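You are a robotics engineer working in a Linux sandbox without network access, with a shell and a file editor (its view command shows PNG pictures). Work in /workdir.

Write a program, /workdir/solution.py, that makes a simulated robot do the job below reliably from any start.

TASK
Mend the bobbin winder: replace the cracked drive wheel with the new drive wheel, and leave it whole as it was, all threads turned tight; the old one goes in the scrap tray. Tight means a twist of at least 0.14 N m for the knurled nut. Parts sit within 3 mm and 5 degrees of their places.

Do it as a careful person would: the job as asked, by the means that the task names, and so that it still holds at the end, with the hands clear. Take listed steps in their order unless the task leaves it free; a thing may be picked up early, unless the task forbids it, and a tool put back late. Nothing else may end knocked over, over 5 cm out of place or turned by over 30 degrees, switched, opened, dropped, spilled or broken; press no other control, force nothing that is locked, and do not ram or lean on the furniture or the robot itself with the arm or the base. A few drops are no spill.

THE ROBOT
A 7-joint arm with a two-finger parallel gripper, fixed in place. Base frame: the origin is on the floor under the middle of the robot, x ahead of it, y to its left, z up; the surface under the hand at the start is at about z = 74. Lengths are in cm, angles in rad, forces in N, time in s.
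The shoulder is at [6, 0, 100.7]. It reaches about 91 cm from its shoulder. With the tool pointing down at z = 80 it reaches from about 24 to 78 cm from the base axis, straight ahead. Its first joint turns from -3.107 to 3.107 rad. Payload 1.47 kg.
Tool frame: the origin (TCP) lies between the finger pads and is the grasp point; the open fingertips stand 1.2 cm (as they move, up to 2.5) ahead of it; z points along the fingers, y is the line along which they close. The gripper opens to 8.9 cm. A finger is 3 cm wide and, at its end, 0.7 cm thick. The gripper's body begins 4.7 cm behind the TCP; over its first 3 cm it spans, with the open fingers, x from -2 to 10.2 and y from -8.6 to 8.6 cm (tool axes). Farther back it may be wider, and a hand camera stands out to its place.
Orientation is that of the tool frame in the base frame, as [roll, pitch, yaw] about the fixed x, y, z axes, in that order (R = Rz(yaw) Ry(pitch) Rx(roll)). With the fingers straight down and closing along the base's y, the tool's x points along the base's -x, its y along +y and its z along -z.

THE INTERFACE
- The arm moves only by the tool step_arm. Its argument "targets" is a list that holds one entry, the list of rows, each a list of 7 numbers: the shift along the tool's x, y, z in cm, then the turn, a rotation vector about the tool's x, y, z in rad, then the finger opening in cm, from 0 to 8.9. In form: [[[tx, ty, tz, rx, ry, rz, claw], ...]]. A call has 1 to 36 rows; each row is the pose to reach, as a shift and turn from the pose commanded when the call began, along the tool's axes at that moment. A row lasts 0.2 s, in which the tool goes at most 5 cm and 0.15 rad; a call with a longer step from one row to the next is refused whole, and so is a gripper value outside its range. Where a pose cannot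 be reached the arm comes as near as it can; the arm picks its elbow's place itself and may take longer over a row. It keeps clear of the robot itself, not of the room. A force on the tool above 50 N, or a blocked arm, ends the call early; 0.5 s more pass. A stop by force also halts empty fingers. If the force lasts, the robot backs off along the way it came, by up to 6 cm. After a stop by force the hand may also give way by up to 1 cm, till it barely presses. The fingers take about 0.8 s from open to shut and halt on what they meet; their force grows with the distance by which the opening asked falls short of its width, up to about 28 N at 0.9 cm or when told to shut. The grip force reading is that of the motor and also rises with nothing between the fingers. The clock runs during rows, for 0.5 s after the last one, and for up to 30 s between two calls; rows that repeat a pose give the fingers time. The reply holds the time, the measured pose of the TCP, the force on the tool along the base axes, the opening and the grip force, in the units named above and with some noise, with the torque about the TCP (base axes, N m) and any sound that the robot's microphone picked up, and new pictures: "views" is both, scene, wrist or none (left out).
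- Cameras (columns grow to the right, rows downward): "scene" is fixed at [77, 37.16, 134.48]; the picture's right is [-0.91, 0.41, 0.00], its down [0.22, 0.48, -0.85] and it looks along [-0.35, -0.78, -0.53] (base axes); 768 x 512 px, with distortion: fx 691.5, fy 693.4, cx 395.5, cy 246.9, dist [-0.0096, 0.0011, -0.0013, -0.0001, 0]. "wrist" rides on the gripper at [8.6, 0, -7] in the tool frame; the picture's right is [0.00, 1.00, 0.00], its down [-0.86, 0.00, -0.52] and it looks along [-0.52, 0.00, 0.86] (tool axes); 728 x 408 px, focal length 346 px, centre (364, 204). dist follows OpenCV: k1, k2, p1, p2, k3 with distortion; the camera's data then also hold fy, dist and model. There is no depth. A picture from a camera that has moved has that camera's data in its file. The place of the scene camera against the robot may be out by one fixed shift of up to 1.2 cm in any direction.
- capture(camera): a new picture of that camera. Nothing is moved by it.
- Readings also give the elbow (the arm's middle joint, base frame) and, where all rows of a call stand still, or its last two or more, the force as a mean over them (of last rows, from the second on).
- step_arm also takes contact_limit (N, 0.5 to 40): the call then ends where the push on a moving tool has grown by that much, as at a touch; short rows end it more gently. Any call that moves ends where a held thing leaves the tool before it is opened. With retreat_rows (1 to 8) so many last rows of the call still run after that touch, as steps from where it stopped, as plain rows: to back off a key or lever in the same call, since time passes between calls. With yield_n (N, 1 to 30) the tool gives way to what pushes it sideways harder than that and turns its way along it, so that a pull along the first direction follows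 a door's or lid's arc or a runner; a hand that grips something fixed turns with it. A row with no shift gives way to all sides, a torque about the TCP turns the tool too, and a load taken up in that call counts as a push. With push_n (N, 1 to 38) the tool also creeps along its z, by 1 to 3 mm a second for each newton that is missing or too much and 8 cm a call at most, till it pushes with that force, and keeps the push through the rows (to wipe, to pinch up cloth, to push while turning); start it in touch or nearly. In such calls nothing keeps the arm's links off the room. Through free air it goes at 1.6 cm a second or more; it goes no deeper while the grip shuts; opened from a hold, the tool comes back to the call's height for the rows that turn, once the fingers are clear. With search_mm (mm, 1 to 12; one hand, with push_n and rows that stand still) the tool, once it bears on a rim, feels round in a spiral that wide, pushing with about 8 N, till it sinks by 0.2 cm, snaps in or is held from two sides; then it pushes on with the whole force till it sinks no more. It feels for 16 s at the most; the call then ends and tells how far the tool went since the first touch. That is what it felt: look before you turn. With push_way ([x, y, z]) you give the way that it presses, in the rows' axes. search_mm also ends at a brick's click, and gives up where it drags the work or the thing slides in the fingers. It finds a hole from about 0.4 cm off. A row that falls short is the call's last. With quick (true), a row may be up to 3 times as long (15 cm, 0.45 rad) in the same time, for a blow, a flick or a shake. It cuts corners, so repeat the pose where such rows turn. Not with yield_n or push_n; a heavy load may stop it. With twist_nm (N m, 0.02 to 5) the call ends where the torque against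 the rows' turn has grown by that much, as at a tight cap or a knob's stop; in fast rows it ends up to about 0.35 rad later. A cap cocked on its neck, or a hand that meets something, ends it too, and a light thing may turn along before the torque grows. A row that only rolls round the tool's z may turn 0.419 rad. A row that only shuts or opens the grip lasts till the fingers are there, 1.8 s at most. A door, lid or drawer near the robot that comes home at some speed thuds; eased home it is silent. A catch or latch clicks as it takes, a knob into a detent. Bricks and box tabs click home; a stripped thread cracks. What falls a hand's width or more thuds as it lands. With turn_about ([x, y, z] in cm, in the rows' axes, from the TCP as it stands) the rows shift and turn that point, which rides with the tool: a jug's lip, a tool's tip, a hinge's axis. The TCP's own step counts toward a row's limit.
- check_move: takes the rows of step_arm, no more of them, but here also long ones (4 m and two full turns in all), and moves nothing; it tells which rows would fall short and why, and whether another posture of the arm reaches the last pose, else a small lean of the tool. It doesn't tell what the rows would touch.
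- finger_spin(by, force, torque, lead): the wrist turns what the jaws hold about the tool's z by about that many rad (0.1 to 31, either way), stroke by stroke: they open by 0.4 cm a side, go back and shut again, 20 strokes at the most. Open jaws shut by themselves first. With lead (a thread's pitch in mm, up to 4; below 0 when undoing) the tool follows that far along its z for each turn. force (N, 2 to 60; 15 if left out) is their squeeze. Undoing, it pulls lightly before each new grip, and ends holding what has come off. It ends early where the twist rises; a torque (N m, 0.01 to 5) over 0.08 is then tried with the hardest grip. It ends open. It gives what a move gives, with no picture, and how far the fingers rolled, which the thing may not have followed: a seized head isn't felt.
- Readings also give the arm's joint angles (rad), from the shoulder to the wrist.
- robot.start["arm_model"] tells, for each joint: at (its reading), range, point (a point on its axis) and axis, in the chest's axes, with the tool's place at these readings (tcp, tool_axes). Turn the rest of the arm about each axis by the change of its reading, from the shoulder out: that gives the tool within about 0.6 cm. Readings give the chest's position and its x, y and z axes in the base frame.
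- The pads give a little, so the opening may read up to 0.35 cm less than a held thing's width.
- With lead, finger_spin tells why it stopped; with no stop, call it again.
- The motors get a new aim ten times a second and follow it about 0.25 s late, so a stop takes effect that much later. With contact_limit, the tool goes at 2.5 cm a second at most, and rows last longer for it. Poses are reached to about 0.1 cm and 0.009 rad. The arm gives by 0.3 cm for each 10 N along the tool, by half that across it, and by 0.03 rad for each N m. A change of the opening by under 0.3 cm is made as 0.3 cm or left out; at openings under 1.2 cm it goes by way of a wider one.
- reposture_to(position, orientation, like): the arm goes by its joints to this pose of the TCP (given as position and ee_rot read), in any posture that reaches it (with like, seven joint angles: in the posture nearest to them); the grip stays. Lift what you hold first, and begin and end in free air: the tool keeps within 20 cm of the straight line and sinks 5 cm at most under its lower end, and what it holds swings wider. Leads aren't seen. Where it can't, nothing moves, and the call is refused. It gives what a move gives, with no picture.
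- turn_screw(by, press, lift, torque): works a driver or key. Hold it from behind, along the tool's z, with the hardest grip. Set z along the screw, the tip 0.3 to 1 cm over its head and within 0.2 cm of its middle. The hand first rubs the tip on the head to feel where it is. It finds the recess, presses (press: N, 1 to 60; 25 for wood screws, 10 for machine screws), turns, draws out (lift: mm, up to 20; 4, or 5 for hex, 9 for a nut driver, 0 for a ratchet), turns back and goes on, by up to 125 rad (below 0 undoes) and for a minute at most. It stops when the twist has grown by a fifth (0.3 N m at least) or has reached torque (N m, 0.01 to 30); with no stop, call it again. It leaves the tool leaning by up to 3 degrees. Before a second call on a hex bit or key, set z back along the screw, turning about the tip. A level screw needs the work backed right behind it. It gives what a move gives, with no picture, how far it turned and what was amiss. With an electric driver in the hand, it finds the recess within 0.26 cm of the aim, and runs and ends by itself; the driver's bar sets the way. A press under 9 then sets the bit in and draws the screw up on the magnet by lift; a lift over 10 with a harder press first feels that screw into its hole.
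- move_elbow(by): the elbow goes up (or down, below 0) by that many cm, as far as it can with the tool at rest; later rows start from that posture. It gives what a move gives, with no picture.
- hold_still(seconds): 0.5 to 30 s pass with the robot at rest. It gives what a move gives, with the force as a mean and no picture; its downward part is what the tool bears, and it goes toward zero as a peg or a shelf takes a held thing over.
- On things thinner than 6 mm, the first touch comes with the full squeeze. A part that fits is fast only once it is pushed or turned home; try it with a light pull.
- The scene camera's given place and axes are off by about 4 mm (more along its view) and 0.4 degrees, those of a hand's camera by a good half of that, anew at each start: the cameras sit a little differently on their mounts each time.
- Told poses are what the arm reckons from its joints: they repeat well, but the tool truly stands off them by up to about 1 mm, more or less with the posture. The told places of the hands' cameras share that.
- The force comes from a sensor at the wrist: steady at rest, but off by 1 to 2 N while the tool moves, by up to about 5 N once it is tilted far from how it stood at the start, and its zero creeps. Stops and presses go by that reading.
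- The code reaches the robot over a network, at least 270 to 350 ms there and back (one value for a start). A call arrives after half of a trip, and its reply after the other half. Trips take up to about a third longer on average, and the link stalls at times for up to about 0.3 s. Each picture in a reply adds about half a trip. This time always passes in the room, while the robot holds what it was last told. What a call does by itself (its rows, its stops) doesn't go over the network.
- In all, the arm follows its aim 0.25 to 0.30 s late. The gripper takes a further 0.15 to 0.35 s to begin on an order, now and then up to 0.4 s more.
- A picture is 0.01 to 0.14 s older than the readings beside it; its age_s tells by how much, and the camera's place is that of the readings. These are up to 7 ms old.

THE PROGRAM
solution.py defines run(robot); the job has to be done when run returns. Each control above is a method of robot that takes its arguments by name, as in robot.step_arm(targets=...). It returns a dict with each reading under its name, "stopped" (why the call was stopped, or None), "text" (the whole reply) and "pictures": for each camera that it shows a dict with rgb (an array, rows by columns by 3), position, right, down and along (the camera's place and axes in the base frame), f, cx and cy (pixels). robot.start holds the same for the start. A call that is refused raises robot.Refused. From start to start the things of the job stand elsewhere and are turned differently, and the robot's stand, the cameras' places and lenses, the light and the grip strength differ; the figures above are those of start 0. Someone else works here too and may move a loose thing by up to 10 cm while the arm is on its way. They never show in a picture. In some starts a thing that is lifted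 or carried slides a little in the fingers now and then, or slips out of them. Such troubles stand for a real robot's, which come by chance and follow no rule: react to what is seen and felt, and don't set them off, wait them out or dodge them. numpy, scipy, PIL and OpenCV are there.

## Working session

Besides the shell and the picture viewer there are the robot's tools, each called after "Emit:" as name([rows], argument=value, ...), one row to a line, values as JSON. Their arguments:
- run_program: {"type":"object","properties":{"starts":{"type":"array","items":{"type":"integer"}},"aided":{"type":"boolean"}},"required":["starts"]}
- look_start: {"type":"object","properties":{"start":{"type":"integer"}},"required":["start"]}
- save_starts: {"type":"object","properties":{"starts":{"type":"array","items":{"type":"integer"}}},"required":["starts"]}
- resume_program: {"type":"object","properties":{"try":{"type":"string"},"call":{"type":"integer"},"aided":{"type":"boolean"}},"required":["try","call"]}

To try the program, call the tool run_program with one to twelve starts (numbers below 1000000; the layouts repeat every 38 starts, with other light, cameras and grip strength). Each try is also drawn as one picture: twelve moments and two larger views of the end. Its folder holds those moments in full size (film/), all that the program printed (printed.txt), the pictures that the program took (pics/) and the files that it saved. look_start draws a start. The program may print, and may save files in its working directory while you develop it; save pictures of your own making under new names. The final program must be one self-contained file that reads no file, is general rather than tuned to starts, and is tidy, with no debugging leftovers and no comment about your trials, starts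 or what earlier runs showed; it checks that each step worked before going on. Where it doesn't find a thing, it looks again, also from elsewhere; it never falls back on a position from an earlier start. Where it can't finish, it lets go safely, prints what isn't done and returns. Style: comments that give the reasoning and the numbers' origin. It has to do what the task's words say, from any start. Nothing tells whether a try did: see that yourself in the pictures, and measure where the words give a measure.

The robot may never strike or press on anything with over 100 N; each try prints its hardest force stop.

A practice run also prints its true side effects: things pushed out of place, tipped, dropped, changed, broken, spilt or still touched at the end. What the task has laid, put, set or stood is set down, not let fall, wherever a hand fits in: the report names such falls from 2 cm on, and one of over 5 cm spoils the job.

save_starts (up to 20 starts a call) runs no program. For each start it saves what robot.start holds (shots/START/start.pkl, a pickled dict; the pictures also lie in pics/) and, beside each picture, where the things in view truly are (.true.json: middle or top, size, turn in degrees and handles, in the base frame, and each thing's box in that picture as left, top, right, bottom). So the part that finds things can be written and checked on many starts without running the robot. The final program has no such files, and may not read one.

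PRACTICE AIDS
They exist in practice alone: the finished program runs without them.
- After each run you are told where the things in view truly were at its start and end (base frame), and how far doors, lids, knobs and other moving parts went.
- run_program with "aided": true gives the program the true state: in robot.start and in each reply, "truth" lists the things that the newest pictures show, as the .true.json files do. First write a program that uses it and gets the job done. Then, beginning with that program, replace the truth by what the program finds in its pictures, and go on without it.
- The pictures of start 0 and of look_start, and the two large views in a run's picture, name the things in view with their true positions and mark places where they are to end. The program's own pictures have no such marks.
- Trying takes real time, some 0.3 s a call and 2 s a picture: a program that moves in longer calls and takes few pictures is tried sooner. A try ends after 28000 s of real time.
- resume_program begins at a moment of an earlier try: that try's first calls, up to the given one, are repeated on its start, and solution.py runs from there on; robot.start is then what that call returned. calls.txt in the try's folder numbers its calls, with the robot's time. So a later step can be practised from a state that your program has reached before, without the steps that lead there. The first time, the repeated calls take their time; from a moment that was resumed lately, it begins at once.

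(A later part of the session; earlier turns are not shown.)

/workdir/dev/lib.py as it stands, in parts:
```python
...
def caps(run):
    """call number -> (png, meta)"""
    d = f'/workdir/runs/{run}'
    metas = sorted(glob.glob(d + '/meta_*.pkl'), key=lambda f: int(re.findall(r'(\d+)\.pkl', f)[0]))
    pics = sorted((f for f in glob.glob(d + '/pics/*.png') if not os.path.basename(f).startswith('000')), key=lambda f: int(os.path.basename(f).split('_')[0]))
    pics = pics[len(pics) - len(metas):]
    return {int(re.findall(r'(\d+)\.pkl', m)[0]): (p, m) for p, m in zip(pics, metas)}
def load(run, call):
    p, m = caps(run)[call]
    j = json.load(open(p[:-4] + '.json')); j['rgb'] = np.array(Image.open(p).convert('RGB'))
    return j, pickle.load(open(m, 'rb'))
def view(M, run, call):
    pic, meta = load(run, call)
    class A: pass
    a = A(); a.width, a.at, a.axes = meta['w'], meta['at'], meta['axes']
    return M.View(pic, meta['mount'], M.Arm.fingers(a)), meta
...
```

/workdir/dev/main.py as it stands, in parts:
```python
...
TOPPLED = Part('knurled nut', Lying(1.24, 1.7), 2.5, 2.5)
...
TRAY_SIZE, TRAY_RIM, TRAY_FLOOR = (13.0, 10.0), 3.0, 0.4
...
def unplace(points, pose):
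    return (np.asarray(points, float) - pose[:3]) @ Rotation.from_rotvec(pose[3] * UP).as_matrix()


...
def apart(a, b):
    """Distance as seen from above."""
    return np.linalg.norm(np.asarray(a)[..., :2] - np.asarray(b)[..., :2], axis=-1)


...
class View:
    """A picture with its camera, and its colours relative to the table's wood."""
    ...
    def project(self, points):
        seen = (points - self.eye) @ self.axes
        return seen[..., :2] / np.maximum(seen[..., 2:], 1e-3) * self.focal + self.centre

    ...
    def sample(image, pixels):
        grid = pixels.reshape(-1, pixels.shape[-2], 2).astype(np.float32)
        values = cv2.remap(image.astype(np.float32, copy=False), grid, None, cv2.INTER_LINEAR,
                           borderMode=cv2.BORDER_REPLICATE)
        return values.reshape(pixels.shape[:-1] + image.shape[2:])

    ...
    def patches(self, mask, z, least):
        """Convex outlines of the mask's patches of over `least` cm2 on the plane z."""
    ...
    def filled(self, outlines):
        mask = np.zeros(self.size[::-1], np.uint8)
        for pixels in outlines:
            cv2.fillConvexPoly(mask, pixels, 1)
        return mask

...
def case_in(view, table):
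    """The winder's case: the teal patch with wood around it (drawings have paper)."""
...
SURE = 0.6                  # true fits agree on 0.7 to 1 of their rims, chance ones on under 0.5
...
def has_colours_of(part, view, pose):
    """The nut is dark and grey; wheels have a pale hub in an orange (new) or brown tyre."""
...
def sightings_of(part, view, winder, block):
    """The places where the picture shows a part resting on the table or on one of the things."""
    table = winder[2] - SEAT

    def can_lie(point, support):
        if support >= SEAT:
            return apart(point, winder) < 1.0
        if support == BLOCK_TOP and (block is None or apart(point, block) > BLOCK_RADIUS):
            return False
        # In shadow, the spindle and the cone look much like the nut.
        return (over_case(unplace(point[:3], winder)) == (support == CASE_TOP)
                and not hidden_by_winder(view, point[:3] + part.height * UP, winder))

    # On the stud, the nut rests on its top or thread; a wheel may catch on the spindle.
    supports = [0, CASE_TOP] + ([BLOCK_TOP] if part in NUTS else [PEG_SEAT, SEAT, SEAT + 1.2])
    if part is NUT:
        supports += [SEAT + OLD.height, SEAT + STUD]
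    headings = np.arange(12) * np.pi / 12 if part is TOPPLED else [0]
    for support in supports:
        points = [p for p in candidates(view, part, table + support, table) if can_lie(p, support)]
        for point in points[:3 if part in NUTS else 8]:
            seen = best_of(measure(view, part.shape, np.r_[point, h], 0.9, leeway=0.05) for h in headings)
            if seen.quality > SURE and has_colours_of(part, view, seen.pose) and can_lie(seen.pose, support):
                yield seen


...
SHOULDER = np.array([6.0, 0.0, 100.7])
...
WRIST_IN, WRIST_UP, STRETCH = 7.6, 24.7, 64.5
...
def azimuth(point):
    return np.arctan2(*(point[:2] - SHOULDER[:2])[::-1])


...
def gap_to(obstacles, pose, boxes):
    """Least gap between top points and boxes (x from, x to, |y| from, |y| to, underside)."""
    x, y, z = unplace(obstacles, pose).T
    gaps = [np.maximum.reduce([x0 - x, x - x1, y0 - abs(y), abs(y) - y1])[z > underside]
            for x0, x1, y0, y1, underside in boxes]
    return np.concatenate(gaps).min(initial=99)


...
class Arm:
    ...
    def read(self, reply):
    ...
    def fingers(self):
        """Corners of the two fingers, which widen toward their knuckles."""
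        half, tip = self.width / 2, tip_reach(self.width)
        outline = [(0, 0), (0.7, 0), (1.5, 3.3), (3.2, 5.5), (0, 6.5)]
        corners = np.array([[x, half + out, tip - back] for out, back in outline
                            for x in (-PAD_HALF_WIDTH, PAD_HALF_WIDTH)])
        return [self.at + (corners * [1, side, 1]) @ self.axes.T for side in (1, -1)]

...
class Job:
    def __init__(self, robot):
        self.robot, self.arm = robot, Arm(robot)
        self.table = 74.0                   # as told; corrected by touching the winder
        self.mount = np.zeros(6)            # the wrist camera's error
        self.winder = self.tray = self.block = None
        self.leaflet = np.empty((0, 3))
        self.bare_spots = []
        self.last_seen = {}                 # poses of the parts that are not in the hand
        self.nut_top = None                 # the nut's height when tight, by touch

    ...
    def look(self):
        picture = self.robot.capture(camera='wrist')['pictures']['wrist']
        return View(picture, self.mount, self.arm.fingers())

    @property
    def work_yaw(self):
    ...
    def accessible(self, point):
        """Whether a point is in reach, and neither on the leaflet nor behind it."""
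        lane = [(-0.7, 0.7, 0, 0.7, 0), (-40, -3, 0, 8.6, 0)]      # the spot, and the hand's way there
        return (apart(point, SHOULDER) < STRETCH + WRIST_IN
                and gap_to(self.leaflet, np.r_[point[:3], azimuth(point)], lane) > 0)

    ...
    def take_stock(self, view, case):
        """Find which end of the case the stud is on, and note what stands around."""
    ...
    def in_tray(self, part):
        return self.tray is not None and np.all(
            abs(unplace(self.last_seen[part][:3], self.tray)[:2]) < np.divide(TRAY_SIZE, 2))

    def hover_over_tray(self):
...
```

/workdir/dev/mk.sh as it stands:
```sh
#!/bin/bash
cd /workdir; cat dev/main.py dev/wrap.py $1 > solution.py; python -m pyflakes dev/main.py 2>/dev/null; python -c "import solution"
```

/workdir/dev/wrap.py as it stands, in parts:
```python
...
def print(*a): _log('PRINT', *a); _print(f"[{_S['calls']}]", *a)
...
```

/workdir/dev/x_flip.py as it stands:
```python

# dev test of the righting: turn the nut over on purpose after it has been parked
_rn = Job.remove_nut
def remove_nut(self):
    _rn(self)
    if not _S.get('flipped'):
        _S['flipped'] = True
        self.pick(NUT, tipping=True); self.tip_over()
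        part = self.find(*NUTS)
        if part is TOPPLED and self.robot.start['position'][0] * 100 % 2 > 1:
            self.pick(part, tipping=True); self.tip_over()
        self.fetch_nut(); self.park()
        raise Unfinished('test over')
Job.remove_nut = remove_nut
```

View /tmp/up.png

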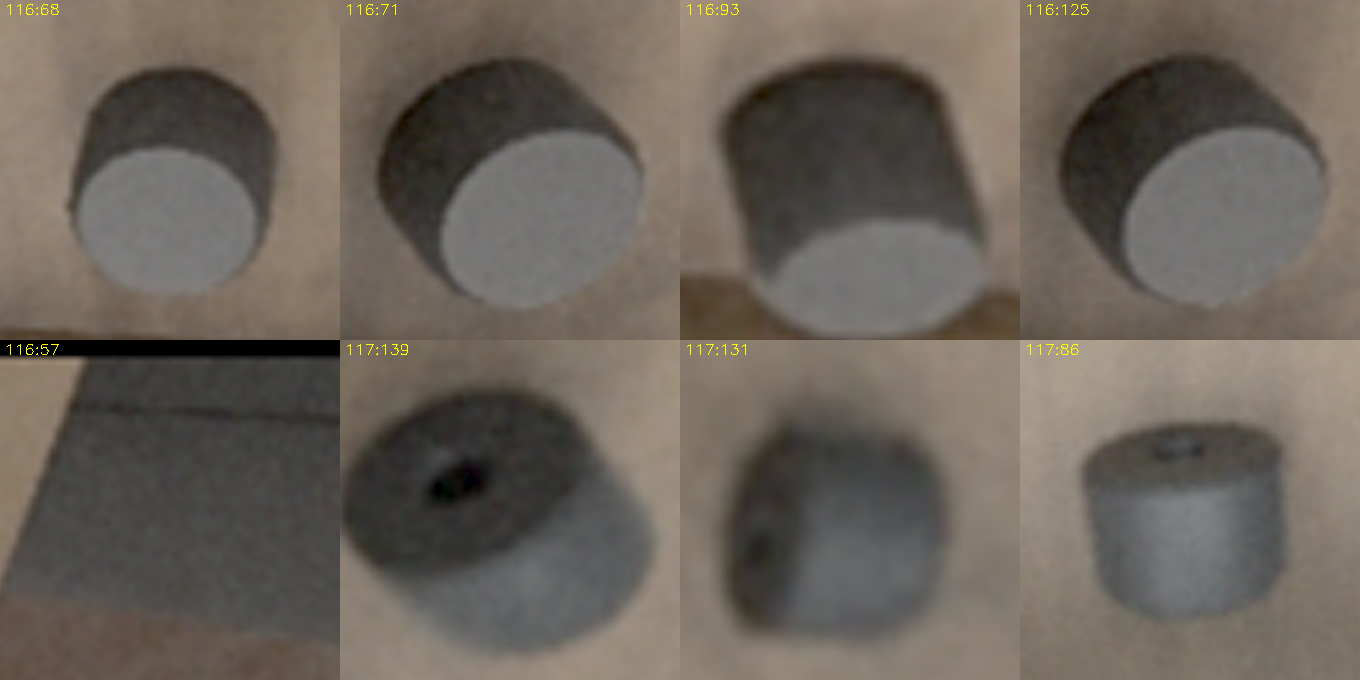

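```bash
cd /workdir && cat > dev/t6.py <<'E'
import sys; sys.path.insert(0,'dev'); import lib, main as M, numpy as np, glob, os, pickle
from multiprocessing import Pool
np.set_printoptions(precision=1,suppress=True)
def one(run):
    out=[]; C=lib.caps(run); job=M.Job.__new__(M.Job); job.tray=None; job.table=74.; job.block=None
    if 4 not in C: return [run+' no 4']
    try: v,m=lib.view(M,run,4)
    except Exception as e: return [run+' '+repr(e)]
    case=M.case_in(v,74.); 
    if case is None or not job.take_stock(v,case): return [run+' no stock']
    T=lib.load(run,list(C)[-1])[1]['truth']
    job.block=np.array(T['peg block']['centre'])
    lane=[(-0.7, 0.7, 0, 0.7, 0), (-40, -3, 0, 8.6, 0)]
    g=lambda p:M.gap_to(job.leaflet,np.r_[p[:3],M.azimuth(p)],lane)
    line=f"{run} leaflet {len(job.leaflet)} near {M.apart(job.leaflet,job.winder).min():.1f} robotside {np.mean(M.unplace(job.leaflet,job.winder)[:,1]<5):.2f} gaps "+' '.join(f"{g(np.array(T[k]['centre'],float)):.1f}/{M.apart(T[k]['centre'],M.SHOULDER):.0f}" for k in ('peg block','scrap tray'))+f" {g(job.winder):.1f} |"
    for c in C:
        m=pickle.load(open(C[c][1],'rb')); t=m['truth'].get('knurled nut')
        if m['cam']!='wrist' or m['w']<8 or m['winder'] is None or not t or t['centre'][2]>77 or M.apart(t['centre'],m['at'])>3 or m['at'][2]>95: continue
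        v,m=lib.view(M,run,c)
        q=[max([s.quality for s in M.sightings_of(p,v,m['winder'],job.block) if M.apart(s.pose,t['centre'])<1],default=0) for p in M.NUTS]
        line+=f" {c}:t{t['tilt']} "+'/'.join(f'{x:.2f}' for x in q)
    return [line]
if __name__=='__main__':
    runs=[os.path.basename(d) for p in sys.argv[1:] for d in sorted(glob.glob('runs/'+p))]
    with Pool(2) as P:
        for o in P.imap(one,runs): print('\n'.join(o),flush=True)
E
time OMP_NUM_THREADS=1 timeout 560 python dev/t6.py '01[1-5]*'
```

```text
011_start40 leaflet 2675 near 10.5 robotside 0.00 gaps 16.1/49 7.1/61 8.5 | 57:t0 0.95/0.00/0.00
012_start40 leaflet 2675 near 10.5 robotside 0.00 gaps 16.1/49 7.1/61 8.5 | 58:t0 0.96/0.00/0.00
013_start40 leaflet 2675 near 10.5 robotside 0.00 gaps 16.2/49 7.1/61 8.5 | 57:t0 0.95/0.00/0.00 121:t0 0.95/0.00/0.00
014_start101 leaflet 2175 near 17.6 robotside 0.00 gaps 10.6/60 12.8/57 16.5 | 58:t0 0.87/0.00/0.00
014_start102 leaflet 3358 near 11.6 robotside 0.00 gaps 12.9/65 11.4/64 9.3 |
014_start103 leaflet 2444 near 10.9 robotside 0.00 gaps 17.7/51 12.7/61 9.7 | 64:t0 0.99/0.00/0.00 129:t0 0.97/0.00/0.00
014_start104 leaflet 3216 near 11.7 robotside 0.00 gaps 18.7/56 14.1/61 8.8 |
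014_start105 leaflet 2370 near 23.9 robotside 0.00 gaps 19.3/62 11.3/62 16.6 | 65:t0 0.97/0.00/0.00 130:t0 0.96/0.00/0.00
014_start106 leaflet 2096 near 22.7 robotside 0.00 gaps 26.4/52 19.1/62 17.9 | 59:t0 0.96/0.00/0.00 123:t0 0.96/0.00/0.00
014_start107 leaflet 1520 near 18.5 robotside 0.00 gaps 31.6/48 23.2/56 16.3 | 60:t0 0.99/0.00/0.00 124:t0 0.91/0.00/0.00
014_start108 leaflet 2003 near 18.8 robotside 0.00 gaps 18.7/56 17.3/58 17.0 | 61:t0 0.92/0.00/0.62 124:t0 0.92/0.00/0.61
014_start109 leaflet 1014 near 22.0 robotside 0.00 gaps 25.6/49 21.6/56 19.7 |
014_start47 leaflet 2880 near 21.8 robotside 0.00 gaps 22.1/56 10.8/69 15.0 |
014_start7 leaflet 2308 near 16.9 robotside 0.00 gaps 12.3/56 11.8/57 14.7 | 58:t0 0.97/0.00/0.00 121:t0 0.93/0.00/0.00 148:t0 0.88/0.00/0.00
014_start74 leaflet 2489 near 16.0 robotside 0.00 gaps 13.4/65 15.4/59 12.7 | 59:t0 0.97/0.00/0.00 128:t0 0.95/0.00/0.00
015_start101 leaflet 2175 near 17.6 robotside 0.00 gaps 10.6/60 12.8/57 16.5 | 61:t0 0.88/0.00/0.00
015_start105 leaflet 2373 near 23.9 robotside 0.00 gaps 19.3/62 11.3/62 16.7 | 61:t0 0.99/0.00/0.00 122:t0 0.95/0.00/0.00
015_start110 leaflet 2400 near 13.4 robotside 0.00 gaps 5.1/72 16.5/61 12.3 | 62:t0 0.88/0.00/0.61 136:t0 0.92/0.00/0.00
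015_start111 leaflet 2666 near 13.3 robotside 0.00 gaps 7.4/67 18.2/50 11.0 | 62:t0 0.82/0.00/0.00 122:t0 0.84/0.00/0.00
015_start112 leaflet 2532 near 16.2 robotside 0.00 gaps 13.3/65 15.7/59 12.9 | 63:t0 0.99/0.00/0.62 128:t0 0.96/0.00/0.00
015_start113 leaflet 2016 near 19.6 robotside 0.00 gaps 30.0/44 21.0/55 18.2 | 58:t0 0.92/0.00/0.00 122:t0 0.96/0.00/0.61 168:t0 0.96/0.00/0.00
015_start114 leaflet 1974 near 17.2 robotside 0.00 gaps 19.0/47 12.5/52 11.9 | 60:t0 1.00/0.00/0.00 121:t0 0.99/0.00/0.00
015_start115 leaflet 1746 near 16.8 robotside 0.00 gaps 19.1/62 13.5/70 15.2 | 61:t0 0.95/0.00/0.00 127:t0 0.93/0.00/0.00
015_start116 leaflet 2932 near 10.2 robotside 0.00 gaps 15.9/49 7.2/61 8.3 | 59:t0 0.96/0.00/0.00 124:t0 0.97/0.00/0.00
015_start117 leaflet 2896 near 19.7 robotside 0.00 gaps 14.0/58 12.9/53 14.0 | 58:t0 0.83/0.00/0.00 120:t0 0.88/0.00/0.00
015_start118 leaflet 1960 near 12.5 robotside 0.00 gaps 18.0/42 4.0/61 9.3 | 58:t0 0.97/0.00/0.00 122:t0 0.99/0.00/0.00
015_start47 leaflet 2883 near 21.8 robotside 0.00 gaps 22.2/56 10.8/69 15.1 | 61:t0 0.99/0.00/0.00 123:t0 0.99/0.00/0.00
real	0m24.344s
user	0m47.032s
sys	0m0.476s
```

```bash
cd /workdir && for k in nut old new; do grep "^ok  acc" /tmp/t5.txt | grep " $k " | grep -o "q[01]\.[0-9]*" | sort | head -12 | tr '\n' ' '; echo $k; done; grep -h "part_in" runs/01[3-5]*/log.txt | grep -E "cracked|new" | grep -o "q[01]\.[0-9]*" | sort | head -20 | tr '\n' ' '; python - <<'E'
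import json,glob,numpy as np
rows=[]
for d in sorted(glob.glob('/workdir/shots/*'),key=lambda s:int(s.split('/')[-1])):
    T={}
    for f in glob.glob(d+'/pics/*.true.json'):
        j=json.load(open(f)); j=j if isinstance(j,list) else j.get('things',j)
        for x in j: T[x['name']]=x
    g=lambda n: np.hypot(T[n]['centre'][0]-6,T[n]['centre'][1]) if n in T and 'centre' in T[n] else np.nan
    rows.append((int(d.split('/')[-1]),g('new drive wheel'),g('peg block'),g('scrap tray'),g('knurled nut')))
r=np.array(rows); np.set_printoptions(precision=1,suppress=True)
print(); print(r[np.argsort(-np.nan_to_num(r[:,2]))][:6]); print(r[np.argsort(-np.nan_to_num(r[:,3]))][:6]); print(np.nanmin(r,0),np.nanmax(r,0),np.isnan(r).sum(0))
E
```

```text
q0.64 q0.64 q0.66 q0.67 q0.76 q0.81 q0.83 q0.83 q0.84 q0.87 q0.87 q0.89 nut
q0.85 q0.88 q0.88 q0.90 q0.91 q0.91 q0.91 q0.93 q0.93 q0.93 q0.93 q0.94 old
q0.65 q0.69 q0.73 q0.73 q0.77 q0.77 q0.78 q0.82 q0.82 q0.83 q0.89 q0.89 new
q0.65 q0.70 q0.74 q0.76 q0.76 q0.76 q0.76 q0.77 q0.77 q0.79 q0.79 q0.80 q0.80 q0.80 q0.82 q0.82 q0.82 q0.82 q0.82 q0.83 
[[34.  71.4 71.4 60.7 63.3]
 [ 8.  68.8 68.8  nan 64.7]
 [20.  68.6 68.6 57.4 62.2]
 [35.  66.7 66.7  nan 58.4]
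 [26.  65.2 65.2  nan 67.1]
 [10.  65.  65.   nan 58.4]]
[[15.  55.4 55.4 65.6 66.5]
 [16.  67.3  nan 63.3 67.1]
 [29.  61.4  nan 62.5 57.3]
 [24.  58.5  nan 62.1 56.2]
 [11.  52.4  nan 61.1 52.4]
 [12.  64.9  nan 60.8 68.1]]
[ 0.  42.4 42.4 49.3 52.4] [37.  71.4 71.4 65.6 68.1] [ 0  0 15 18  0]
```

```bash
cd /workdir && python - <<'E'
s=open('dev/main.py').read()
def rep(a,b,n=1):
    global s
    assert s.count(a)==n,(a,s.count(a))
    s=s.replace(a,b)
rep("""    headings = np.arange(12) * np.pi / 12 if part is TOPPLED else [0]
""","""    # With a heading to choose as well, chance fits come out better.
    headings, sure = (np.arange(12) * np.pi / 12, SURE + 0.1) if part is TOPPLED else ([0], SURE)
""")
rep("if seen.quality > SURE and has_colours_of(part, view, seen.pose)","if seen.quality > sure and has_colours_of(part, view, seen.pose)")
rep("""        \"\"\"Whether a point is in reach, and neither on the leaflet nor behind it.\"\"\"""","""        \"\"\"Whether a point is about in reach, and neither on the leaflet nor behind it.\"\"\"""")
rep("apart(point, SHOULDER) < STRETCH + WRIST_IN\n","apart(point, SHOULDER) < STRETCH + WRIST_IN + 2\n")
rep("""        picture = self.robot.capture(camera='wrist')['pictures']['wrist']
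        return View(picture, self.mount, self.arm.fingers())
""","""        picture = self.robot.capture(camera='wrist')['pictures']['wrist']
        self.view = View(picture, self.mount, self.arm.fingers())
        return self.view
""")
rep("""        self.mount = np.zeros(6)            # the wrist camera's error
""","""        self.mount = np.zeros(6)            # the wrist camera's error
        self.view = None                    # its latest picture
""")
rep("""        return self.tray is not None and np.all(
            abs(unplace(self.last_seen[part][:3], self.tray)[:2]) < np.divide(TRAY_SIZE, 2))
""","""        \"\"\"Whether the part just found has the tray on all sides: beside it, half at most.\"\"\"
        view, (x, y) = self.view, self.last_seen[part][:2]
        pixels = view.project(np.array([[x, y, self.table + TRAY_FLOOR]]))
        outlines = (outline for outline, _, _ in view.patches(view.crimson, self.table, 30))
        return view.sample(view.filled(outlines), pixels)[0] > 0
""")
open('dev/main.py','w').write(s)
E
cat > dev/t7.py <<'E'
import sys; sys.path.insert(0,'dev'); import lib, main as M, numpy as np, glob, os, pickle
from multiprocessing import Pool
def one(run):
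    C=lib.caps(run); job=M.Job.__new__(M.Job); job.table=74.; line=run
    for c in C:
        m=pickle.load(open(C[c][1],'rb'))
        if m['cam']!='wrist' or m['w']<8 or m['winder'] is None or m['at'][2]>95: continue
        for p in (M.OLD,M.NUT):
            t=m['truth'].get(p.name)
            if t and M.apart(t['centre'],m['at'])<3:
                job.view,m=lib.view(M,run,c); job.last_seen={p:np.r_[t['centre'],0]}
                line+=f" {p.name[:3]}{t['centre'][2]:.0f}:{int(job.in_tray(p))}"
    return line
if __name__=='__main__':
    runs=[os.path.basename(d) for p in sys.argv[1:] for d in sorted(glob.glob('runs/'+p))]
    with Pool(2) as P:
        for o in P.imap(one,runs): print(o,flush=True)
E
OMP_NUM_THREADS=1 python dev/t7.py '01[3-7]*'
```

```text
013_start40 cra81:0 knu82:0 cra81:0 knu82:0 cra81:0 knu82:0 cra81:0 knu82:0 knu75:0 cra81:0 cra75:1 knu75:0
014_start101 cra81:0 knu82:0 cra81:0 knu82:0 cra81:0 knu82:0 cra81:0 knu82:0 knu75:0 cra81:0
014_start102
014_start103 cra81:0 knu82:0 cra81:0 knu82:0 cra81:0 knu82:0 cra81:0 knu82:0 knu75:0 cra81:0 cra75:1 knu75:0
014_start104
014_start105 cra81:0 knu82:0 cra81:0 knu82:0 cra81:0 knu82:0 cra81:0 knu82:0 knu75:0 cra81:0 cra75:1 knu75:0
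014_start106 cra81:0 knu82:0 cra81:0 knu82:0 cra81:0 knu82:0 cra81:0 knu82:0 knu75:0 cra81:0 cra75:1 knu75:0
014_start107 cra81:0 knu82:0 cra81:0 knu82:0 cra81:0 knu82:0 cra81:0 knu82:0 knu75:0 cra81:0 cra75:1 knu75:0
014_start108 cra81:0 knu82:0 cra81:0 knu82:0 cra81:0 knu82:0 cra81:0 knu82:0 knu75:0 cra81:0 cra75:1 knu75:0
014_start109 cra81:0 knu82:0 cra81:0 knu82:0 cra81:0 knu82:0 cra81:0 knu82:0
014_start47
014_start7 cra81:0 knu82:0 cra81:0 knu82:0 cra81:0 knu82:0 cra81:0 knu82:0 knu75:0 cra81:0 cra75:1 knu75:0 knu75:0
014_start74 cra81:0 knu82:0 cra81:0 knu82:0 cra81:0 knu82:0 cra81:0 knu82:0 knu75:0 cra81:0 cra75:1 knu75:0
015_start101 cra81:0 knu82:0 cra81:0 knu82:0 cra81:0 knu82:0 cra81:0 knu82:0 knu75:0 cra81:0 cra75:1
015_start105 cra81:0 knu82:0 cra81:0 knu82:0 cra81:0 knu82:0 cra81:0 knu82:0 knu75:0 cra81:0 cra75:1 knu75:0
015_start110 cra81:0 knu82:0 cra81:0 knu82:0 cra81:0 knu82:0 cra81:0 knu82:0 knu75:0 cra81:0 cra75:1 knu75:0
015_start111 cra81:0 knu82:0 cra81:0 knu82:0 cra81:0 knu82:0 cra81:0 knu82:0 knu75:0 cra81:0 cra75:1 knu75:0
015_start112 cra81:0 knu82:0 cra81:0 knu82:0 cra81:0 knu82:0 cra81:0 knu82:0 knu75:0 cra81:0 cra75:1 knu75:0
015_start113 cra81:0 knu82:0 cra81:0 knu82:0 cra81:0 knu82:0 cra81:0 knu82:0 knu75:0 cra81:0 cra75:1 knu75:0 knu75:0
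015_start114 cra81:0 knu82:0 cra81:0 knu82:0 cra81:0 knu82:0 cra81:0 knu82:0 knu75:0 cra81:0 cra75:1 knu75:0
015_start115 cra81:0 knu82:0 cra81:0 knu82:0 cra81:0 knu82:0 cra81:0 knu82:0 knu75:0 cra81:0 cra75:1 knu75:0
015_start116 cra81:0 knu82:0 cra81:0 knu82:0 cra81:0 knu82:0 cra81:0 knu82:0 knu75:0 cra81:0 cra75:1 knu75:0
015_start117 cra81:0 knu82:0 cra81:0 knu82:0 cra81:0 knu82:0 cra81:0 knu82:0 knu75:0 cra81:0 cra75:1 knu75:0
015_start118 cra81:0 knu82:0 cra81:0 knu82:0 cra81:0 knu82:0 cra81:0 knu82:0 knu75:0 cra81:0 cra75:1 knu75:0
015_start47 cra81:0 knu82:0 cra81:0 knu82:0 cra81:0 knu82:0 cra81:0 knu82:0 knu75:0 cra81:0 cra75:1 knu75:0
016_start101
017_start109 cra81:0 knu82:0 cra81:0 knu82:0 cra81:0 knu82:0 cra81:0 knu82:0 knu75:0 knu75:0 cra81:0 cra75:1 knu75:0 knu75:0 knu75:0 knu75:0 knu75:0
017_start114 cra81:0 knu82:0 cra81:0 knu82:0 cra81:0 knu82:0 cra81:0 knu82:0 knu75:0 knu75:0 knu75:0
017_start116 cra81:0 knu82:0 cra81:0 knu82:0 cra81:0 knu82:0 cra81:0 knu82:0 knu75:0 cra81:0 cra75:1 knu75:0
017_start117 cra81:0 knu82:0 cra81:0 knu82:0 cra81:0 knu82:0 cra81:0 knu82:0 knu75:0 knu75:0 knu75:0 knu75:0 knu75:0 cra81:0 cra75:1 knu75:0 knu75:0 knu75:0
```

```bash
cd /workdir && python - <<'E'
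s=open('dev/main.py').read()
a='Whether the part just found has the tray on all sides: beside it, half at most.'
assert a in s
s=s.replace(a,"Whether the part just found lies within the tray's outline in that picture.")
open('dev/main.py','w').write(s)
E
dev/mk.sh dev/x_flip.py
```

```text
(no output)
```

Emit:
run_program(starts=[114,119,120,121,122,123,124,125], aided=true)

```text
start 114: the program crashed; ended at 248 s after 64 calls; force stops 0; side effects: none; picture: runs/018_start114/film.png
truly, at the start (base frame, cm): new drive wheel middle [51.3, -13.1, 76.8], turned -73.0 degrees; knurled nut middle [49.9, -28.6, 82.5], turned -135.0 degrees; cracked drive wheel middle [49.9, -28.6, 80.9], turned -135.0 degrees; winder scrap top [32.4, -44.8, 74.4], turned -132.0 degrees; peg block middle [51.3, -13.1, 75.3], turned -163.0 degrees
truly, at the end (base frame, cm): new drive wheel middle [51.3, -13.1, 76.8], turned -73.0 degrees; knurled nut middle [41.5, -15.2, 74.9], turned -150.0 degrees; cracked drive wheel middle [49.9, -28.6, 80.9], turned -135.0 degrees; winder scrap top [32.4, -44.8, 74.4], turned -132.0 degrees; peg block middle [51.3, -13.1, 75.3], turned -163.0 degrees; bobbin winder middle [46.3, -32.2, 79.0], turned -135.0 degrees; scrap tray middle [32.4, -44.8, 75.5], turned -132.0 degrees; leaflet middle [72.1, -46.2, 87.3], turned -150.0 degrees
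[54] Setback: the knurled nut slipped out of the fingers.
Traceback (most recent call last):
  File "solution.py", line 1308, in run
    try: _run(_R(robot))
         ~~~~^^^^^^^^^^^
  File "solution.py", line 1231, in run
    job.retry(step)
    ~~~~~~~~~^^^^^^
  File "solution.py", line 1280, in g
    try: r = f(*a, **k)
             ~^^^^^^^^^
  File "solution.py", line 681, in retry
    return step()
  File "solution.py", line 1317, in remove_nut
    self.pick(NUT, tipping=True); self.tip_over()
    ~~~~~~~~~^^^^^^^^^^^^^^^^^^^
  File "solution.py", line 1280, in g
    try: r = f(*a, **k)
             ~^^^^^^^^^
  File "solution.py", line 982, in pick
    arm, pose = self.arm, self.last_seen[part]
                          ~~~~~~~~~~~~~~^^^^^^
KeyError: Part(name='knurled nut', shape=Standing(rims=((0, 1.82, 1.12, 1), (0, 1.69, 1.19, -1), (0, 0.08, 1.27, 1)), solids=((0, 0, 1.8, 1.27),)), width=2.5, height=1.8)

start 119: the program ran to its end; ended at 704 s after 238 calls; force stops 0; side effects: none; picture: runs/018_start119/film.png
truly, at the start (base frame, cm): new drive wheel middle [51.4, -27.4, 76.8], turned -48.0 degrees; knurled nut middle [49.9, -42.8, 82.5], turned -135.0 degrees; cracked drive wheel middle [49.9, -42.8, 80.9], turned -135.0 degrees; winder scrap top [30.0, -61.5, 74.4], turned -124.0 degrees; peg block middle [51.4, -27.4, 75.3], turned -138.0 degrees; bobbin winder middle [46.3, -46.3, 79.0], turned -135.0 degrees
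truly, at the end (base frame, cm): new drive wheel middle [49.9, -42.8, 80.9], turned -48.0 degrees; knurled nut middle [49.9, -42.8, 82.5], turned 49.0 degrees; cracked drive wheel middle [30.2, -61.7, 75.1], turned -135.0 degrees; winder scrap top [30.0, -61.5, 74.4], turned -124.0 degrees; bobbin winder middle [46.3, -46.3, 79.0], turned -135.0 degrees; leaflet middle [59.8, -62.3, 87.3], turned -130.0 degrees; peg block middle [51.4, -27.4, 75.3], turned -138.0 degrees; scrap tray middle [30.0, -61.5, 75.5], turned -124.0 degrees
[136] Setback: the knurled nut slipped out of the fingers.
[238] The new wheel is on, the nut is tight and the cracked wheel is in the scrap tray.

start 120: the program ran to its end; ended at 741 s after 262 calls; force stops 0; side effects: none; picture: runs/018_start120/film.png
truly, at the start (base frame, cm): new drive wheel middle [62.5, -11.7, 76.8], turned -43.0 degrees; knurled nut middle [56.9, -28.6, 82.5], turned -135.0 degrees; cracked drive wheel middle [56.9, -28.6, 80.9], turned -135.0 degrees; winder scrap top [39.3, -49.6, 74.4], turned -129.0 degrees; bobbin winder middle [53.4, -32.2, 79.0], turned -135.0 degrees; scrap tray middle [39.3, -49.6, 75.5], turned -129.0 degrees; peg block middle [62.5, -11.7, 75.3], turned -133.0 degrees; leaflet middle [73.2, -53.8, 87.3], turned -133.0 degrees
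truly, at the end (base frame, cm): new drive wheel middle [56.9, -28.5, 80.9], turned -43.0 degrees; knurled nut middle [56.9, -28.6, 82.5], turned -3.0 degrees; cracked drive wheel middle [39.3, -49.6, 75.1], turned -135.0 degrees; winder scrap top [39.3, -49.6, 74.4], turned -129.0 degrees; bobbin winder middle [53.4, -32.1, 79.0], turned -135.0 degrees; peg block middle [62.5, -11.8, 75.3], turned -133.0 degrees; leaflet middle [73.2, -53.8, 87.3], turned -133.0 degrees; scrap tray middle [39.3, -49.6, 75.5], turned -129.0 degrees
[103] Setback: the knurled nut slipped out of the fingers.
[262] The new wheel is on, the nut is tight and the cracked wheel is in the scrap tray.

start 121: the program ran to its end; ended at 792 s after 273 calls; force stops 0; side effects: none; picture: runs/018_start121/film.png
truly, at the start (base frame, cm): new drive wheel middle [58.5, -20.0, 76.8], turned -9.0 degrees; knurled nut middle [49.9, -28.6, 82.5], turned -135.0 degrees; cracked drive wheel middle [49.9, -28.6, 80.9], turned -135.0 degrees; winder scrap top [34.6, -49.1, 74.4], turned -138.0 degrees; bobbin winder middle [46.3, -32.2, 79.0], turned -135.0 degrees; scrap tray middle [34.6, -49.1, 75.5], turned -138.0 degrees; leaflet middle [56.6, -61.4, 87.3], turned -129.0 degrees; peg block middle [58.5, -20.0, 75.3], turned -99.0 degrees
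truly, at the end (base frame, cm): new drive wheel middle [49.9, -28.7, 80.9], turned -6.0 degrees; knurled nut middle [49.9, -28.6, 82.5], turned 142.0 degrees; cracked drive wheel middle [34.6, -49.1, 75.1], turned -128.0 degrees; winder scrap top [34.6, -49.1, 74.4], turned -138.0 degrees; bobbin winder middle [46.3, -32.2, 79.0], turned -135.0 degrees; peg block middle [58.6, -20.1, 75.3], turned -99.0 degrees; scrap tray middle [34.6, -49.1, 75.5], turned -138.0 degrees; leaflet middle [56.6, -61.4, 87.3], turned -129.0 degrees
[99] Setback: the knurled nut slipped out of the fingers.
[273] The new wheel is on, the nut is tight and the cracked wheel is in the scrap tray.

start 122: the program ran to its end; ended at 423 s after 154 calls; force stops 0; side effects: none; picture: runs/018_start122/film.png
truly, at the start (base frame, cm): new drive wheel middle [71.9, -19.9, 76.8], turned -71.0 degrees; knurled nut middle [64.0, -28.6, 82.5], turned -135.0 degrees; cracked drive wheel middle [64.0, -28.6, 80.9], turned -135.0 degrees; winder scrap top [49.5, -50.9, 74.4], turned -146.0 degrees
truly, at the end (base frame, cm): new drive wheel middle [71.9, -19.9, 76.8], turned -71.0 degrees; knurled nut middle [58.4, -15.0, 74.9], turned -109.0 degrees; cracked drive wheel middle [64.0, -28.6, 80.9], turned -135.0 degrees; peg block middle [71.9, -19.9, 75.3], turned -161.0 degrees; bobbin winder middle [60.5, -32.1, 79.0], turned -135.0 degrees; leaflet middle [87.1, -42.2, 87.3], turned -153.0 degrees; scrap tray middle [49.5, -50.9, 75.5], turned -146.0 degrees
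[154] Stopped, as test over. Not done: taking the nut off, scrapping the cracked wheel, fitting the new wheel, tightening the nut.

start 123: the program ran to its end; ended at 617 s after 194 calls; force stops 0; side effects: none; picture: runs/018_start123/film.png
truly, at the start (base frame, cm): new drive wheel middle [52.5, -31.4, 76.8], turned -51.0 degrees; knurled nut middle [60.5, -39.2, 82.5], turned -135.0 degrees; cracked drive wheel middle [60.5, -39.2, 80.9], turned -135.0 degrees; winder scrap top [42.6, -58.1, 74.4], turned -137.0 degrees
truly, at the end (base frame, cm): new drive wheel middle [60.5, -39.2, 80.9], turned -51.0 degrees; knurled nut middle [60.5, -39.2, 82.5], turned 47.0 degrees; bobbin winder middle [56.9, -42.7, 79.0], turned -135.0 degrees; peg block middle [52.5, -31.4, 75.3], turned -141.0 degrees; leaflet middle [67.8, -69.9, 87.3], turned -156.0 degrees; scrap tray middle [42.7, -58.1, 75.5], turned -137.0 degrees
[77] Setback: the place is out of reach.
[79] While clearing the hand: the place is out of reach.
[81] While clearing the hand: the place is out of reach.
[83] While clearing the hand: the place is out of reach.
[85] Setback: the place is out of reach.
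[194] The new wheel is on, the nut is tight and the cracked wheel is in the scrap tray.

start 124: the program ran to its end; ended at 411 s after 151 calls; force stops 0; side effects: none; picture: runs/018_start124/film.png
truly, at the start (base frame, cm): new drive wheel middle [67.7, -20.3, 76.8], turned -38.0 degrees; knurled nut middle [56.9, -28.6, 82.5], turned -135.0 degrees; cracked drive wheel middle [56.9, -28.6, 80.9], turned -135.0 degrees; winder scrap top [44.0, -50.3, 74.4], turned -130.0 degrees; bobbin winder middle [53.4, -32.2, 79.0], turned -135.0 degrees; peg block middle [67.7, -20.3, 75.3], turned -128.0 degrees
truly, at the end (base frame, cm): new drive wheel middle [67.7, -20.3, 76.8], turned -38.0 degrees; knurled nut middle [51.8, -14.6, 74.9], turned -70.0 degrees; cracked drive wheel middle [56.9, -28.6, 80.9], turned -135.0 degrees; winder scrap top [44.0, -50.3, 74.4], turned -130.0 degrees; bobbin winder middle [53.4, -32.1, 79.0], turned -135.0 degrees; peg block middle [67.7, -20.3, 75.3], turned -128.0 degrees; scrap tray middle [44.0, -50.3, 75.5], turned -130.0 degrees
[151] Stopped, as test over. Not done: taking the nut off, scrapping the cracked wheel, fitting the new wheel, tightening the nut.

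start 125: the program ran to its end; ended at 379 s after 135 calls; force stops 0; side effects: none; picture: runs/018_start125/film.png
truly, at the start (base frame, cm): new drive wheel middle [55.6, -16.8, 76.8], turned -64.0 degrees; knurled nut middle [49.9, -28.6, 82.5], turned -135.0 degrees; cracked drive wheel middle [49.9, -28.6, 80.9], turned -135.0 degrees; winder scrap top [36.8, -52.8, 74.4], turned -141.0 degrees; bobbin winder middle [46.3, -32.2, 79.0], turned -135.0 degrees; scrap tray middle [36.8, -52.8, 75.5], turned -141.0 degrees; peg block middle [55.6, -16.8, 75.3], turned -154.0 degrees
truly, at the end (base frame, cm): new drive wheel middle [55.6, -16.8, 76.8], turned -64.0 degrees; knurled nut middle [44.7, -14.7, 74.9], turned 61.0 degrees; cracked drive wheel middle [49.9, -28.6, 80.9], turned -135.0 degrees; winder scrap top [36.8, -52.8, 74.4], turned -141.0 degrees; peg block middle [55.6, -16.8, 75.3], turned -154.0 degrees; bobbin winder middle [46.3, -32.2, 79.0], turned -135.0 degrees; leaflet middle [72.5, -41.0, 87.3], turned -156.0 degrees; scrap tray middle [36.8, -52.8, 75.5], turned -141.0 degrees
[135] Stopped, as test over. Not done: taking the nut off, scrapping the cracked wheel, fitting the new wheel, tightening the nut.
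```

```bash
cd /workdir && for r in 114:48:64 119:128:142 120:95:112 121:92:108 123:66:100; do IFS=: read a b c <<< $r; echo == $a; awk -v b=$b -v c=$c '$1>=b && $1<=c' runs/018_start$a/log.txt | cut -c1-200; done; awk '$1>=72 && $1<=90' runs/018_start123/joints.txt
```

```text
== 114
 48  219.1       > finger_spin [50.0, -28.66, 85.62] w 2.53 F [0.0, 0.0, -0.1] Tz 0.01 it has come off its thread and is still held fingers rolled: -5.061
 50  222.7   park
 50  222.7     roomiest = grip(225,0,2.5)
 53  229.7     set_down 74.07
 54  232.3       > step_arm [38.38, -19.3, 84.42] w 0.0 F [0.0, 0.0, 0.1] Tz 0.02 stopped in row 2: the held thing left the tool; the commanded pose is now the measured one heard: thud
 54  232.3   PRINT Setback: the knurled nut slipped out of the fingers.
 54  232.3   free_hand
 56  235.7   find knurled upended toppled
 56  235.7     overview [ 49.94 -28.56  80.27   3.93]
 58  239.7       > reposture_to [35.96, -29.54, 110.06] w 8.83 F [0.0, 0.2, -0.1] Tz 0.01 
 59  239.7     case_in = [ 46.5  -32.01  79.07   0.79]
 59  239.7     sightings knurled   true [ 41.5 -15.2  74. ] tilt 180
 59  239.7     sightings upended [ 41.81 -15.18  74.08   0.  ] q0.98   true [ 41.5 -15.2  74. ] tilt 180
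 59  239.7     clear_view = 3.93
 64  247.7     sightings knurled   true [ 41.5 -15.2  74. ] tilt 180
 64  247.7     sightings upended [ 41.6  -15.1   74.11  -0.  ] q0.93 [ 41.6 -15.1  74.1  -0. ] q0.94   true [ 41.5 -15.2  74. ] tilt 180
 64  247.7   find = upended   true [ 41.5 -15.2  74. ] tilt 180
 64  247.7   pick knurled
 64  247.7 Traceback (most recent call last):   File "solution.py", line 1308, in run     try: _run(_R(robot))          ~~~~^^^^^^^^^^^   File "solution.py", line 1231, in run     job.retry(step)     
== 119
133  373.5   park
133  373.5     roomiest = grip(225,0,2.5)
135  376.3     > move_elbow [36.62, -31.01, 89.07] w 2.56 F [-0.1, 0.2, -0.4] Tz 0.02  out of reach, approached as far as the arm can: row 1
136  377.6     > step_arm [38.17, -33.23, 89.01] w 0.0 F [0.0, 0.3, -0.3] Tz 0.03 stopped in row 1: the held thing left the tool; the commanded pose is now the measured one heard: thud
136  377.6   PRINT Setback: the knurled nut slipped out of the fingers.
136  377.6   free_hand
137  379.6   find knurled upended toppled
137  379.6     overview [ 49.93 -42.69  80.23   3.93]
139  383.9       > reposture_to [36.04, -40.96, 110.08] w 8.88 F [-0.3, -0.1, 0.0] Tz 0.03 
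140  383.9     case_in = [ 46.44 -46.2   79.03   0.78]
140  383.9     sightings knurled [ 38.37 -33.6   74.06  -0.  ] q0.95   true [ 38.1 -33.6  74. ] tilt 0
140  383.9     clear_view = 3.93
== 120
 95  302.9         measure shape = [ 45.09 -14.56  74.07   0.76] q0.89
 97  307.9         measure shape = [ 45.06 -14.57  74.05   0.75] q0.68
 97  307.9       roomiest = grip(223,0.7,2.5)
102  315.7     tip_over
103  317.8       > step_arm [44.54, -14.99, 88.19] w 0.0 F [-0.7, 0.1, -0.4] Tz -0.01 stopped in row 4: the held thing left the tool; the commanded pose is now the measured one
103  317.8   PRINT Setback: the knurled nut slipped out of the fingers.
103  317.8   free_hand
105  321.2   find knurled upended toppled
105  321.2     overview [ 56.84 -28.75  80.25   3.93]
107  326.0       > reposture_to [42.98, -30.52, 110.04] w 8.88 F [-0.7, 0.0, -0.1] Tz 0.0 
108  326.0     case_in = [ 53.38 -32.21  79.06   0.78]
108  326.0     sightings knurled [ 52.42 -21.44  74.04  -0.57] q0.80   true [ 52.  -21.5  74.3] tilt 90
108  326.0     sightings upended   true [ 52.  -21.5  74.3] tilt 90
108  326.0     sightings toppled [ 52.2  -21.56  74.04   0.76] q1.00   true [ 52.   -21.5   73.95] tilt 90
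108  326.0     clear_view = 3.93
== 121
 92  304.8         measure shape = [ 42.88 -11.74  73.7    0.93] q0.88
 92  304.8       roomiest = grip(234,0.7,2.5)
 97  312.9     park
 97  312.9       roomiest = grip(405,0.7,2.5)
 99  318.0       > step_arm [42.49, -12.37, 89.05] w 0.0 F [0.2, 0.0, -0.2] Tz -0.01 stopped in row 9: the held thing left the tool; the commanded pose is now the measured one heard: thud
 99  318.0   PRINT Setback: the knurled nut slipped out of the fingers.
 99  318.0   free_hand
100  319.9   find knurled upended toppled
100  319.9     overview [ 49.87 -28.64  80.28   3.93]
102  327.5       > reposture_to [35.86, -29.58, 110.0] w 8.84 F [0.3, 0.3, -0.1] Tz -0.01 
103  327.5     case_in = [ 46.41 -32.13  79.07   0.79]
103  327.5     sightings knurled [ 49.22 -19.64  74.08  -0.23] q0.83   true [ 48.6 -19.7  74.3] tilt 90
103  327.5     sightings upended   true [ 48.6 -19.7  74.3] tilt 90
103  327.5     sightings toppled [ 48.98 -19.77  74.05   0.22] q1.00   true [ 48.6  -19.7   73.95] tilt 90
103  327.5     clear_view = 3.93
108  335.9     sightings knurled   true [ 48.6 -19.7  74.3] tilt 90
108  335.9     sightings upended   true [ 48.6 -19.7  74.3] tilt 90
108  335.9     sightings toppled [ 48.71 -19.72  74.09   0.2 ] q0.88   true [ 48.6  -19.7   73.95] tilt 90
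108  335.9   find = toppled   true [ 48.6 -19.7  74.3] tilt 90
108  335.9 retry scrap_old_wheel
108  335.9   find cracked
108  335.9     clear_view = 3.93
== 123
 67  254.5       measure nut = [ 63.21 -24.67  74.01   0.  ] q0.91
 71  262.6   tip_over
 75  269.6     > step_arm [63.62, -21.73, 89.02] w 2.6 F [0.8, -0.1, 0.4] Tz -0.07  out of reach, approached as far as the arm can: row 9 (row 9: the arm is stretched; short by 0.1 cm and 0.052 rad)
 75  269.6     set_down 74.07
 76  272.3       > step_arm [63.88, -21.29, 85.37] w 2.6 F [0.4, 0.1, 0.8] Tz -0.03  out of reach, approached as far as the arm can: row 2 (row 2: the arm is stretched; short by 1.7 cm and 0.0 rad)
 77  273.5       > step_arm [63.76, -21.27, 84.76] w 2.6 F [0.3, 0.2, 0.5] Tz -0.01  out of reach, approached as far as the arm can: row 1 (row 1: the arm is stretched; short by 1.7 cm and 0.035 rad)
 77  273.5   PRINT Setback: the place is out of reach.
 77  273.5   free_hand
 77  273.5     park
 77  273.5       roomiest = grip(255,0.7,2.5)
 78  274.6       > step_arm [63.64, -21.29, 85.16] w 2.6 F [0.5, 0.2, 0.7] Tz -0.04  out of reach, approached as far as the arm can: row 1 (row 1: the arm is stretched; short by 1.8 cm and 0.07 rad)
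 79  275.8       > step_arm [63.56, -21.21, 85.51] w 2.6 F [0.4, 0.1, 0.5] Tz -0.03  out of reach, approached as far as the arm can: row 1 (row 1: the arm is stretched; short by 1.6 cm and 0.052 rad)
 79  275.8     PRINT While clearing the hand: the place is out of reach.
 79  275.8     park
 79  275.8       roomiest = grip(255,0.7,2.5)
 80  276.9       > step_arm [63.43, -21.24, 85.82] w 2.6 F [0.3, 0.4, 0.4] Tz 0.01  out of reach, approached as far as the arm can: row 1 (row 1: the arm is stretched; short by 1.5 cm and 0.052 rad)
 81  277.9       > step_arm [63.35, -21.12, 86.1] w 2.6 F [0.6, 0.2, 0.5] Tz -0.04  out of reach, approached as far as the arm can: row 1 (row 1: the arm is stretched; short by 1.4 cm and 0.052 rad)
 81  277.9     PRINT While clearing the hand: the place is out of reach.
 81  277.9     park
 81  277.9       roomiest = grip(255,0.7,2.5)
 82  279.0       > step_arm [63.11, -21.13, 86.52] w 2.6 F [0.6, 0.5, 1.0] Tz -0.01  out of reach, approached as far as the arm can: row 1 (row 1: the arm is stretched; short by 2.5 cm and 0.087 rad)
 83  280.2       > step_arm [63.13, -21.13, 86.88] w 2.6 F [0.4, 0.1, 0.5] Tz -0.02  out of reach, approached as far as the arm can: row 1 (row 1: the arm is stretched; short by 2.3 cm and 0.07 rad)
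 83  280.2     PRINT While clearing the hand: the place is out of reach.
 83  280.2   find knurled upended toppled
 83  280.2     overview [ 60.47 -39.17  80.27   3.92]
 84  281.3       > step_arm [62.98, -21.12, 87.01] w 2.6 F [0.6, 0.3, 0.6] Tz -0.03  out of reach, approached as far as the arm can: row 1 (row 1: the arm is stretched; short by 2.0 cm and 0.07 rad)
 85  282.4       > step_arm [62.85, -21.11, 87.23] w 2.6 F [0.5, 0.4, 0.3] Tz -0.02  out of reach, approached as far as the arm can: row 1 (row 1: the arm is stretched; short by 1.9 cm and 0.07 rad)
 85  282.4   PRINT Setback: the place is out of reach.
 85  282.4   free_hand
 85  282.4     park
 85  282.4       roomiest = grip(255,0.7,2.5)
 86  283.5       > step_arm [62.75, -21.05, 87.69] w 2.6 F [0.6, 0.2, 0.8] Tz -0.04  out of reach, approached as far as the arm can: row 1 (row 1: the arm is stretched; short by 1.4 cm and 0.052 rad)
 87  284.6       > step_arm [62.56, -21.1, 88.32] w 2.6 F [0.5, 0.4, 0.5] Tz -0.01  out of reach, approached as far as the arm can: row 1 (row 1: the arm is stretched; short by 0.8 cm and 0.035 rad)
 91  291.3       set_down 74.07
 93  300.4         > step_arm [63.2, -24.62, 76.54] w 2.6 F [-0.1, 0.1, 0.9] Tz 0.01 stopped in row 15: touch by as much as was asked; the commanded pose now lies on the r
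 95  304.1   find knurled upended toppled
 95  304.1     clear_view = 3.92
100  309.7     sightings knurled [ 63.41 -24.03  74.09   0.  ] q0.97   true [ 63.3 -24.1  74. ] tilt 0
100  309.7   find = knurled   true [ 63.3 -24.1  74. ] tilt 0
100  309.7 retry scrap_old_wheel
100  309.7   find cracked
100  309.7     clear_view = 3.92
72 step_arm [63.02, -25.22, 89.02] yaw 255 J [-0.15  0.62 -0.36  1.44  0.23  1.13  1.29] elbow [26.51, -4.91, 121.71]
73 step_arm [63.7, -21.75, 89.1] yaw 255 J [-0.09  0.59 -0.36  1.48  0.22  1.11  1.35] elbow [26.21, -3.71, 122.3]
74 step_arm [63.71, -21.71, 89.06] yaw 228 J [-0.03  0.61 -0.44  1.48  0.27  1.11  1.78] elbow [26.48, -2.8, 122.1]
75 step_arm [63.62, -21.73, 89.02] yaw 228 J [ 0.05  1.36 -0.68  0.39 -0.18  1.94  1.98] elbow [35.61, -1.71, 102.9]
76 step_arm [63.88, -21.29, 85.37] yaw 228 J [ 0.06  1.42 -0.73  0.38 -0.1   1.91  2.01] elbow [35.69, -1.7, 101.2]
77 step_arm [63.76, -21.27, 84.76] yaw 228 J [ 0.06  1.43 -0.74  0.38 -0.1   1.91  2.02] elbow [35.69, -1.61, 100.9]
78 step_arm [63.64, -21.29, 85.16] yaw 228 J [ 0.06  1.44 -0.74  0.36 -0.11  1.93  2.01] elbow [35.69, -1.7, 100.58]
79 step_arm [63.56, -21.21, 85.51] yaw 228 J [ 0.07  1.43 -0.75  0.37 -0.12  1.93  2.01] elbow [35.71, -1.49, 100.9]
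80 step_arm [63.43, -21.24, 85.82] yaw 229 J [ 0.08  1.43 -0.76  0.38 -0.12  1.93  2.  ] elbow [35.69, -1.29, 101.0]
81 step_arm [63.35, -21.12, 86.1] yaw 229 J [ 0.08  1.43 -0.76  0.38 -0.13  1.94  2.  ] elbow [35.69, -1.29, 101.0]
82 step_arm [63.11, -21.13, 86.52] yaw 228 J [ 0.08  1.44 -0.77  0.36 -0.14  1.96  2.  ] elbow [35.7, -1.31, 100.72]
83 step_arm [63.13, -21.13, 86.88] yaw 228 J [ 0.09  1.43 -0.77  0.38 -0.15  1.96  1.99] elbow [35.7, -1.01, 101.1]
84 step_arm [62.98, -21.12, 87.01] yaw 229 J [ 0.09  1.44 -0.78  0.36 -0.15  1.97  1.99] elbow [35.71, -1.09, 100.91]
85 step_arm [62.85, -21.11, 87.23] yaw 229 J [ 0.08  1.45 -0.78  0.35 -0.16  1.98  1.98] elbow [35.7, -1.31, 100.69]
86 step_arm [62.75, -21.05, 87.69] yaw 229 J [ 0.1   1.43 -0.79  0.38 -0.16  1.97  1.98] elbow [35.79, -0.82, 101.19]
87 step_arm [62.56, -21.1, 88.32] yaw 230 J [ 0.08  1.45 -0.79  0.33 -0.18  2.01  1.96] elbow [35.7, -1.3, 100.6]
88 step_arm [62.61, -21.08, 88.43] yaw 229 J [ 0.04  0.58 -0.52  1.56  0.34  1.08  1.73] elbow [26.02, -1.71, 122.7]
89 step_arm [62.83, -21.13, 88.96] yaw 229 J [ 0.05  0.59 -0.53  1.53  0.32  1.11  1.74] elbow [26.2, -1.72, 122.51]
90 step_arm [62.83, -21.11, 88.99] yaw 255 J [-0.01  0.57 -0.45  1.54  0.27  1.09  1.31] elbow [25.7, -2.41, 122.8]
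```

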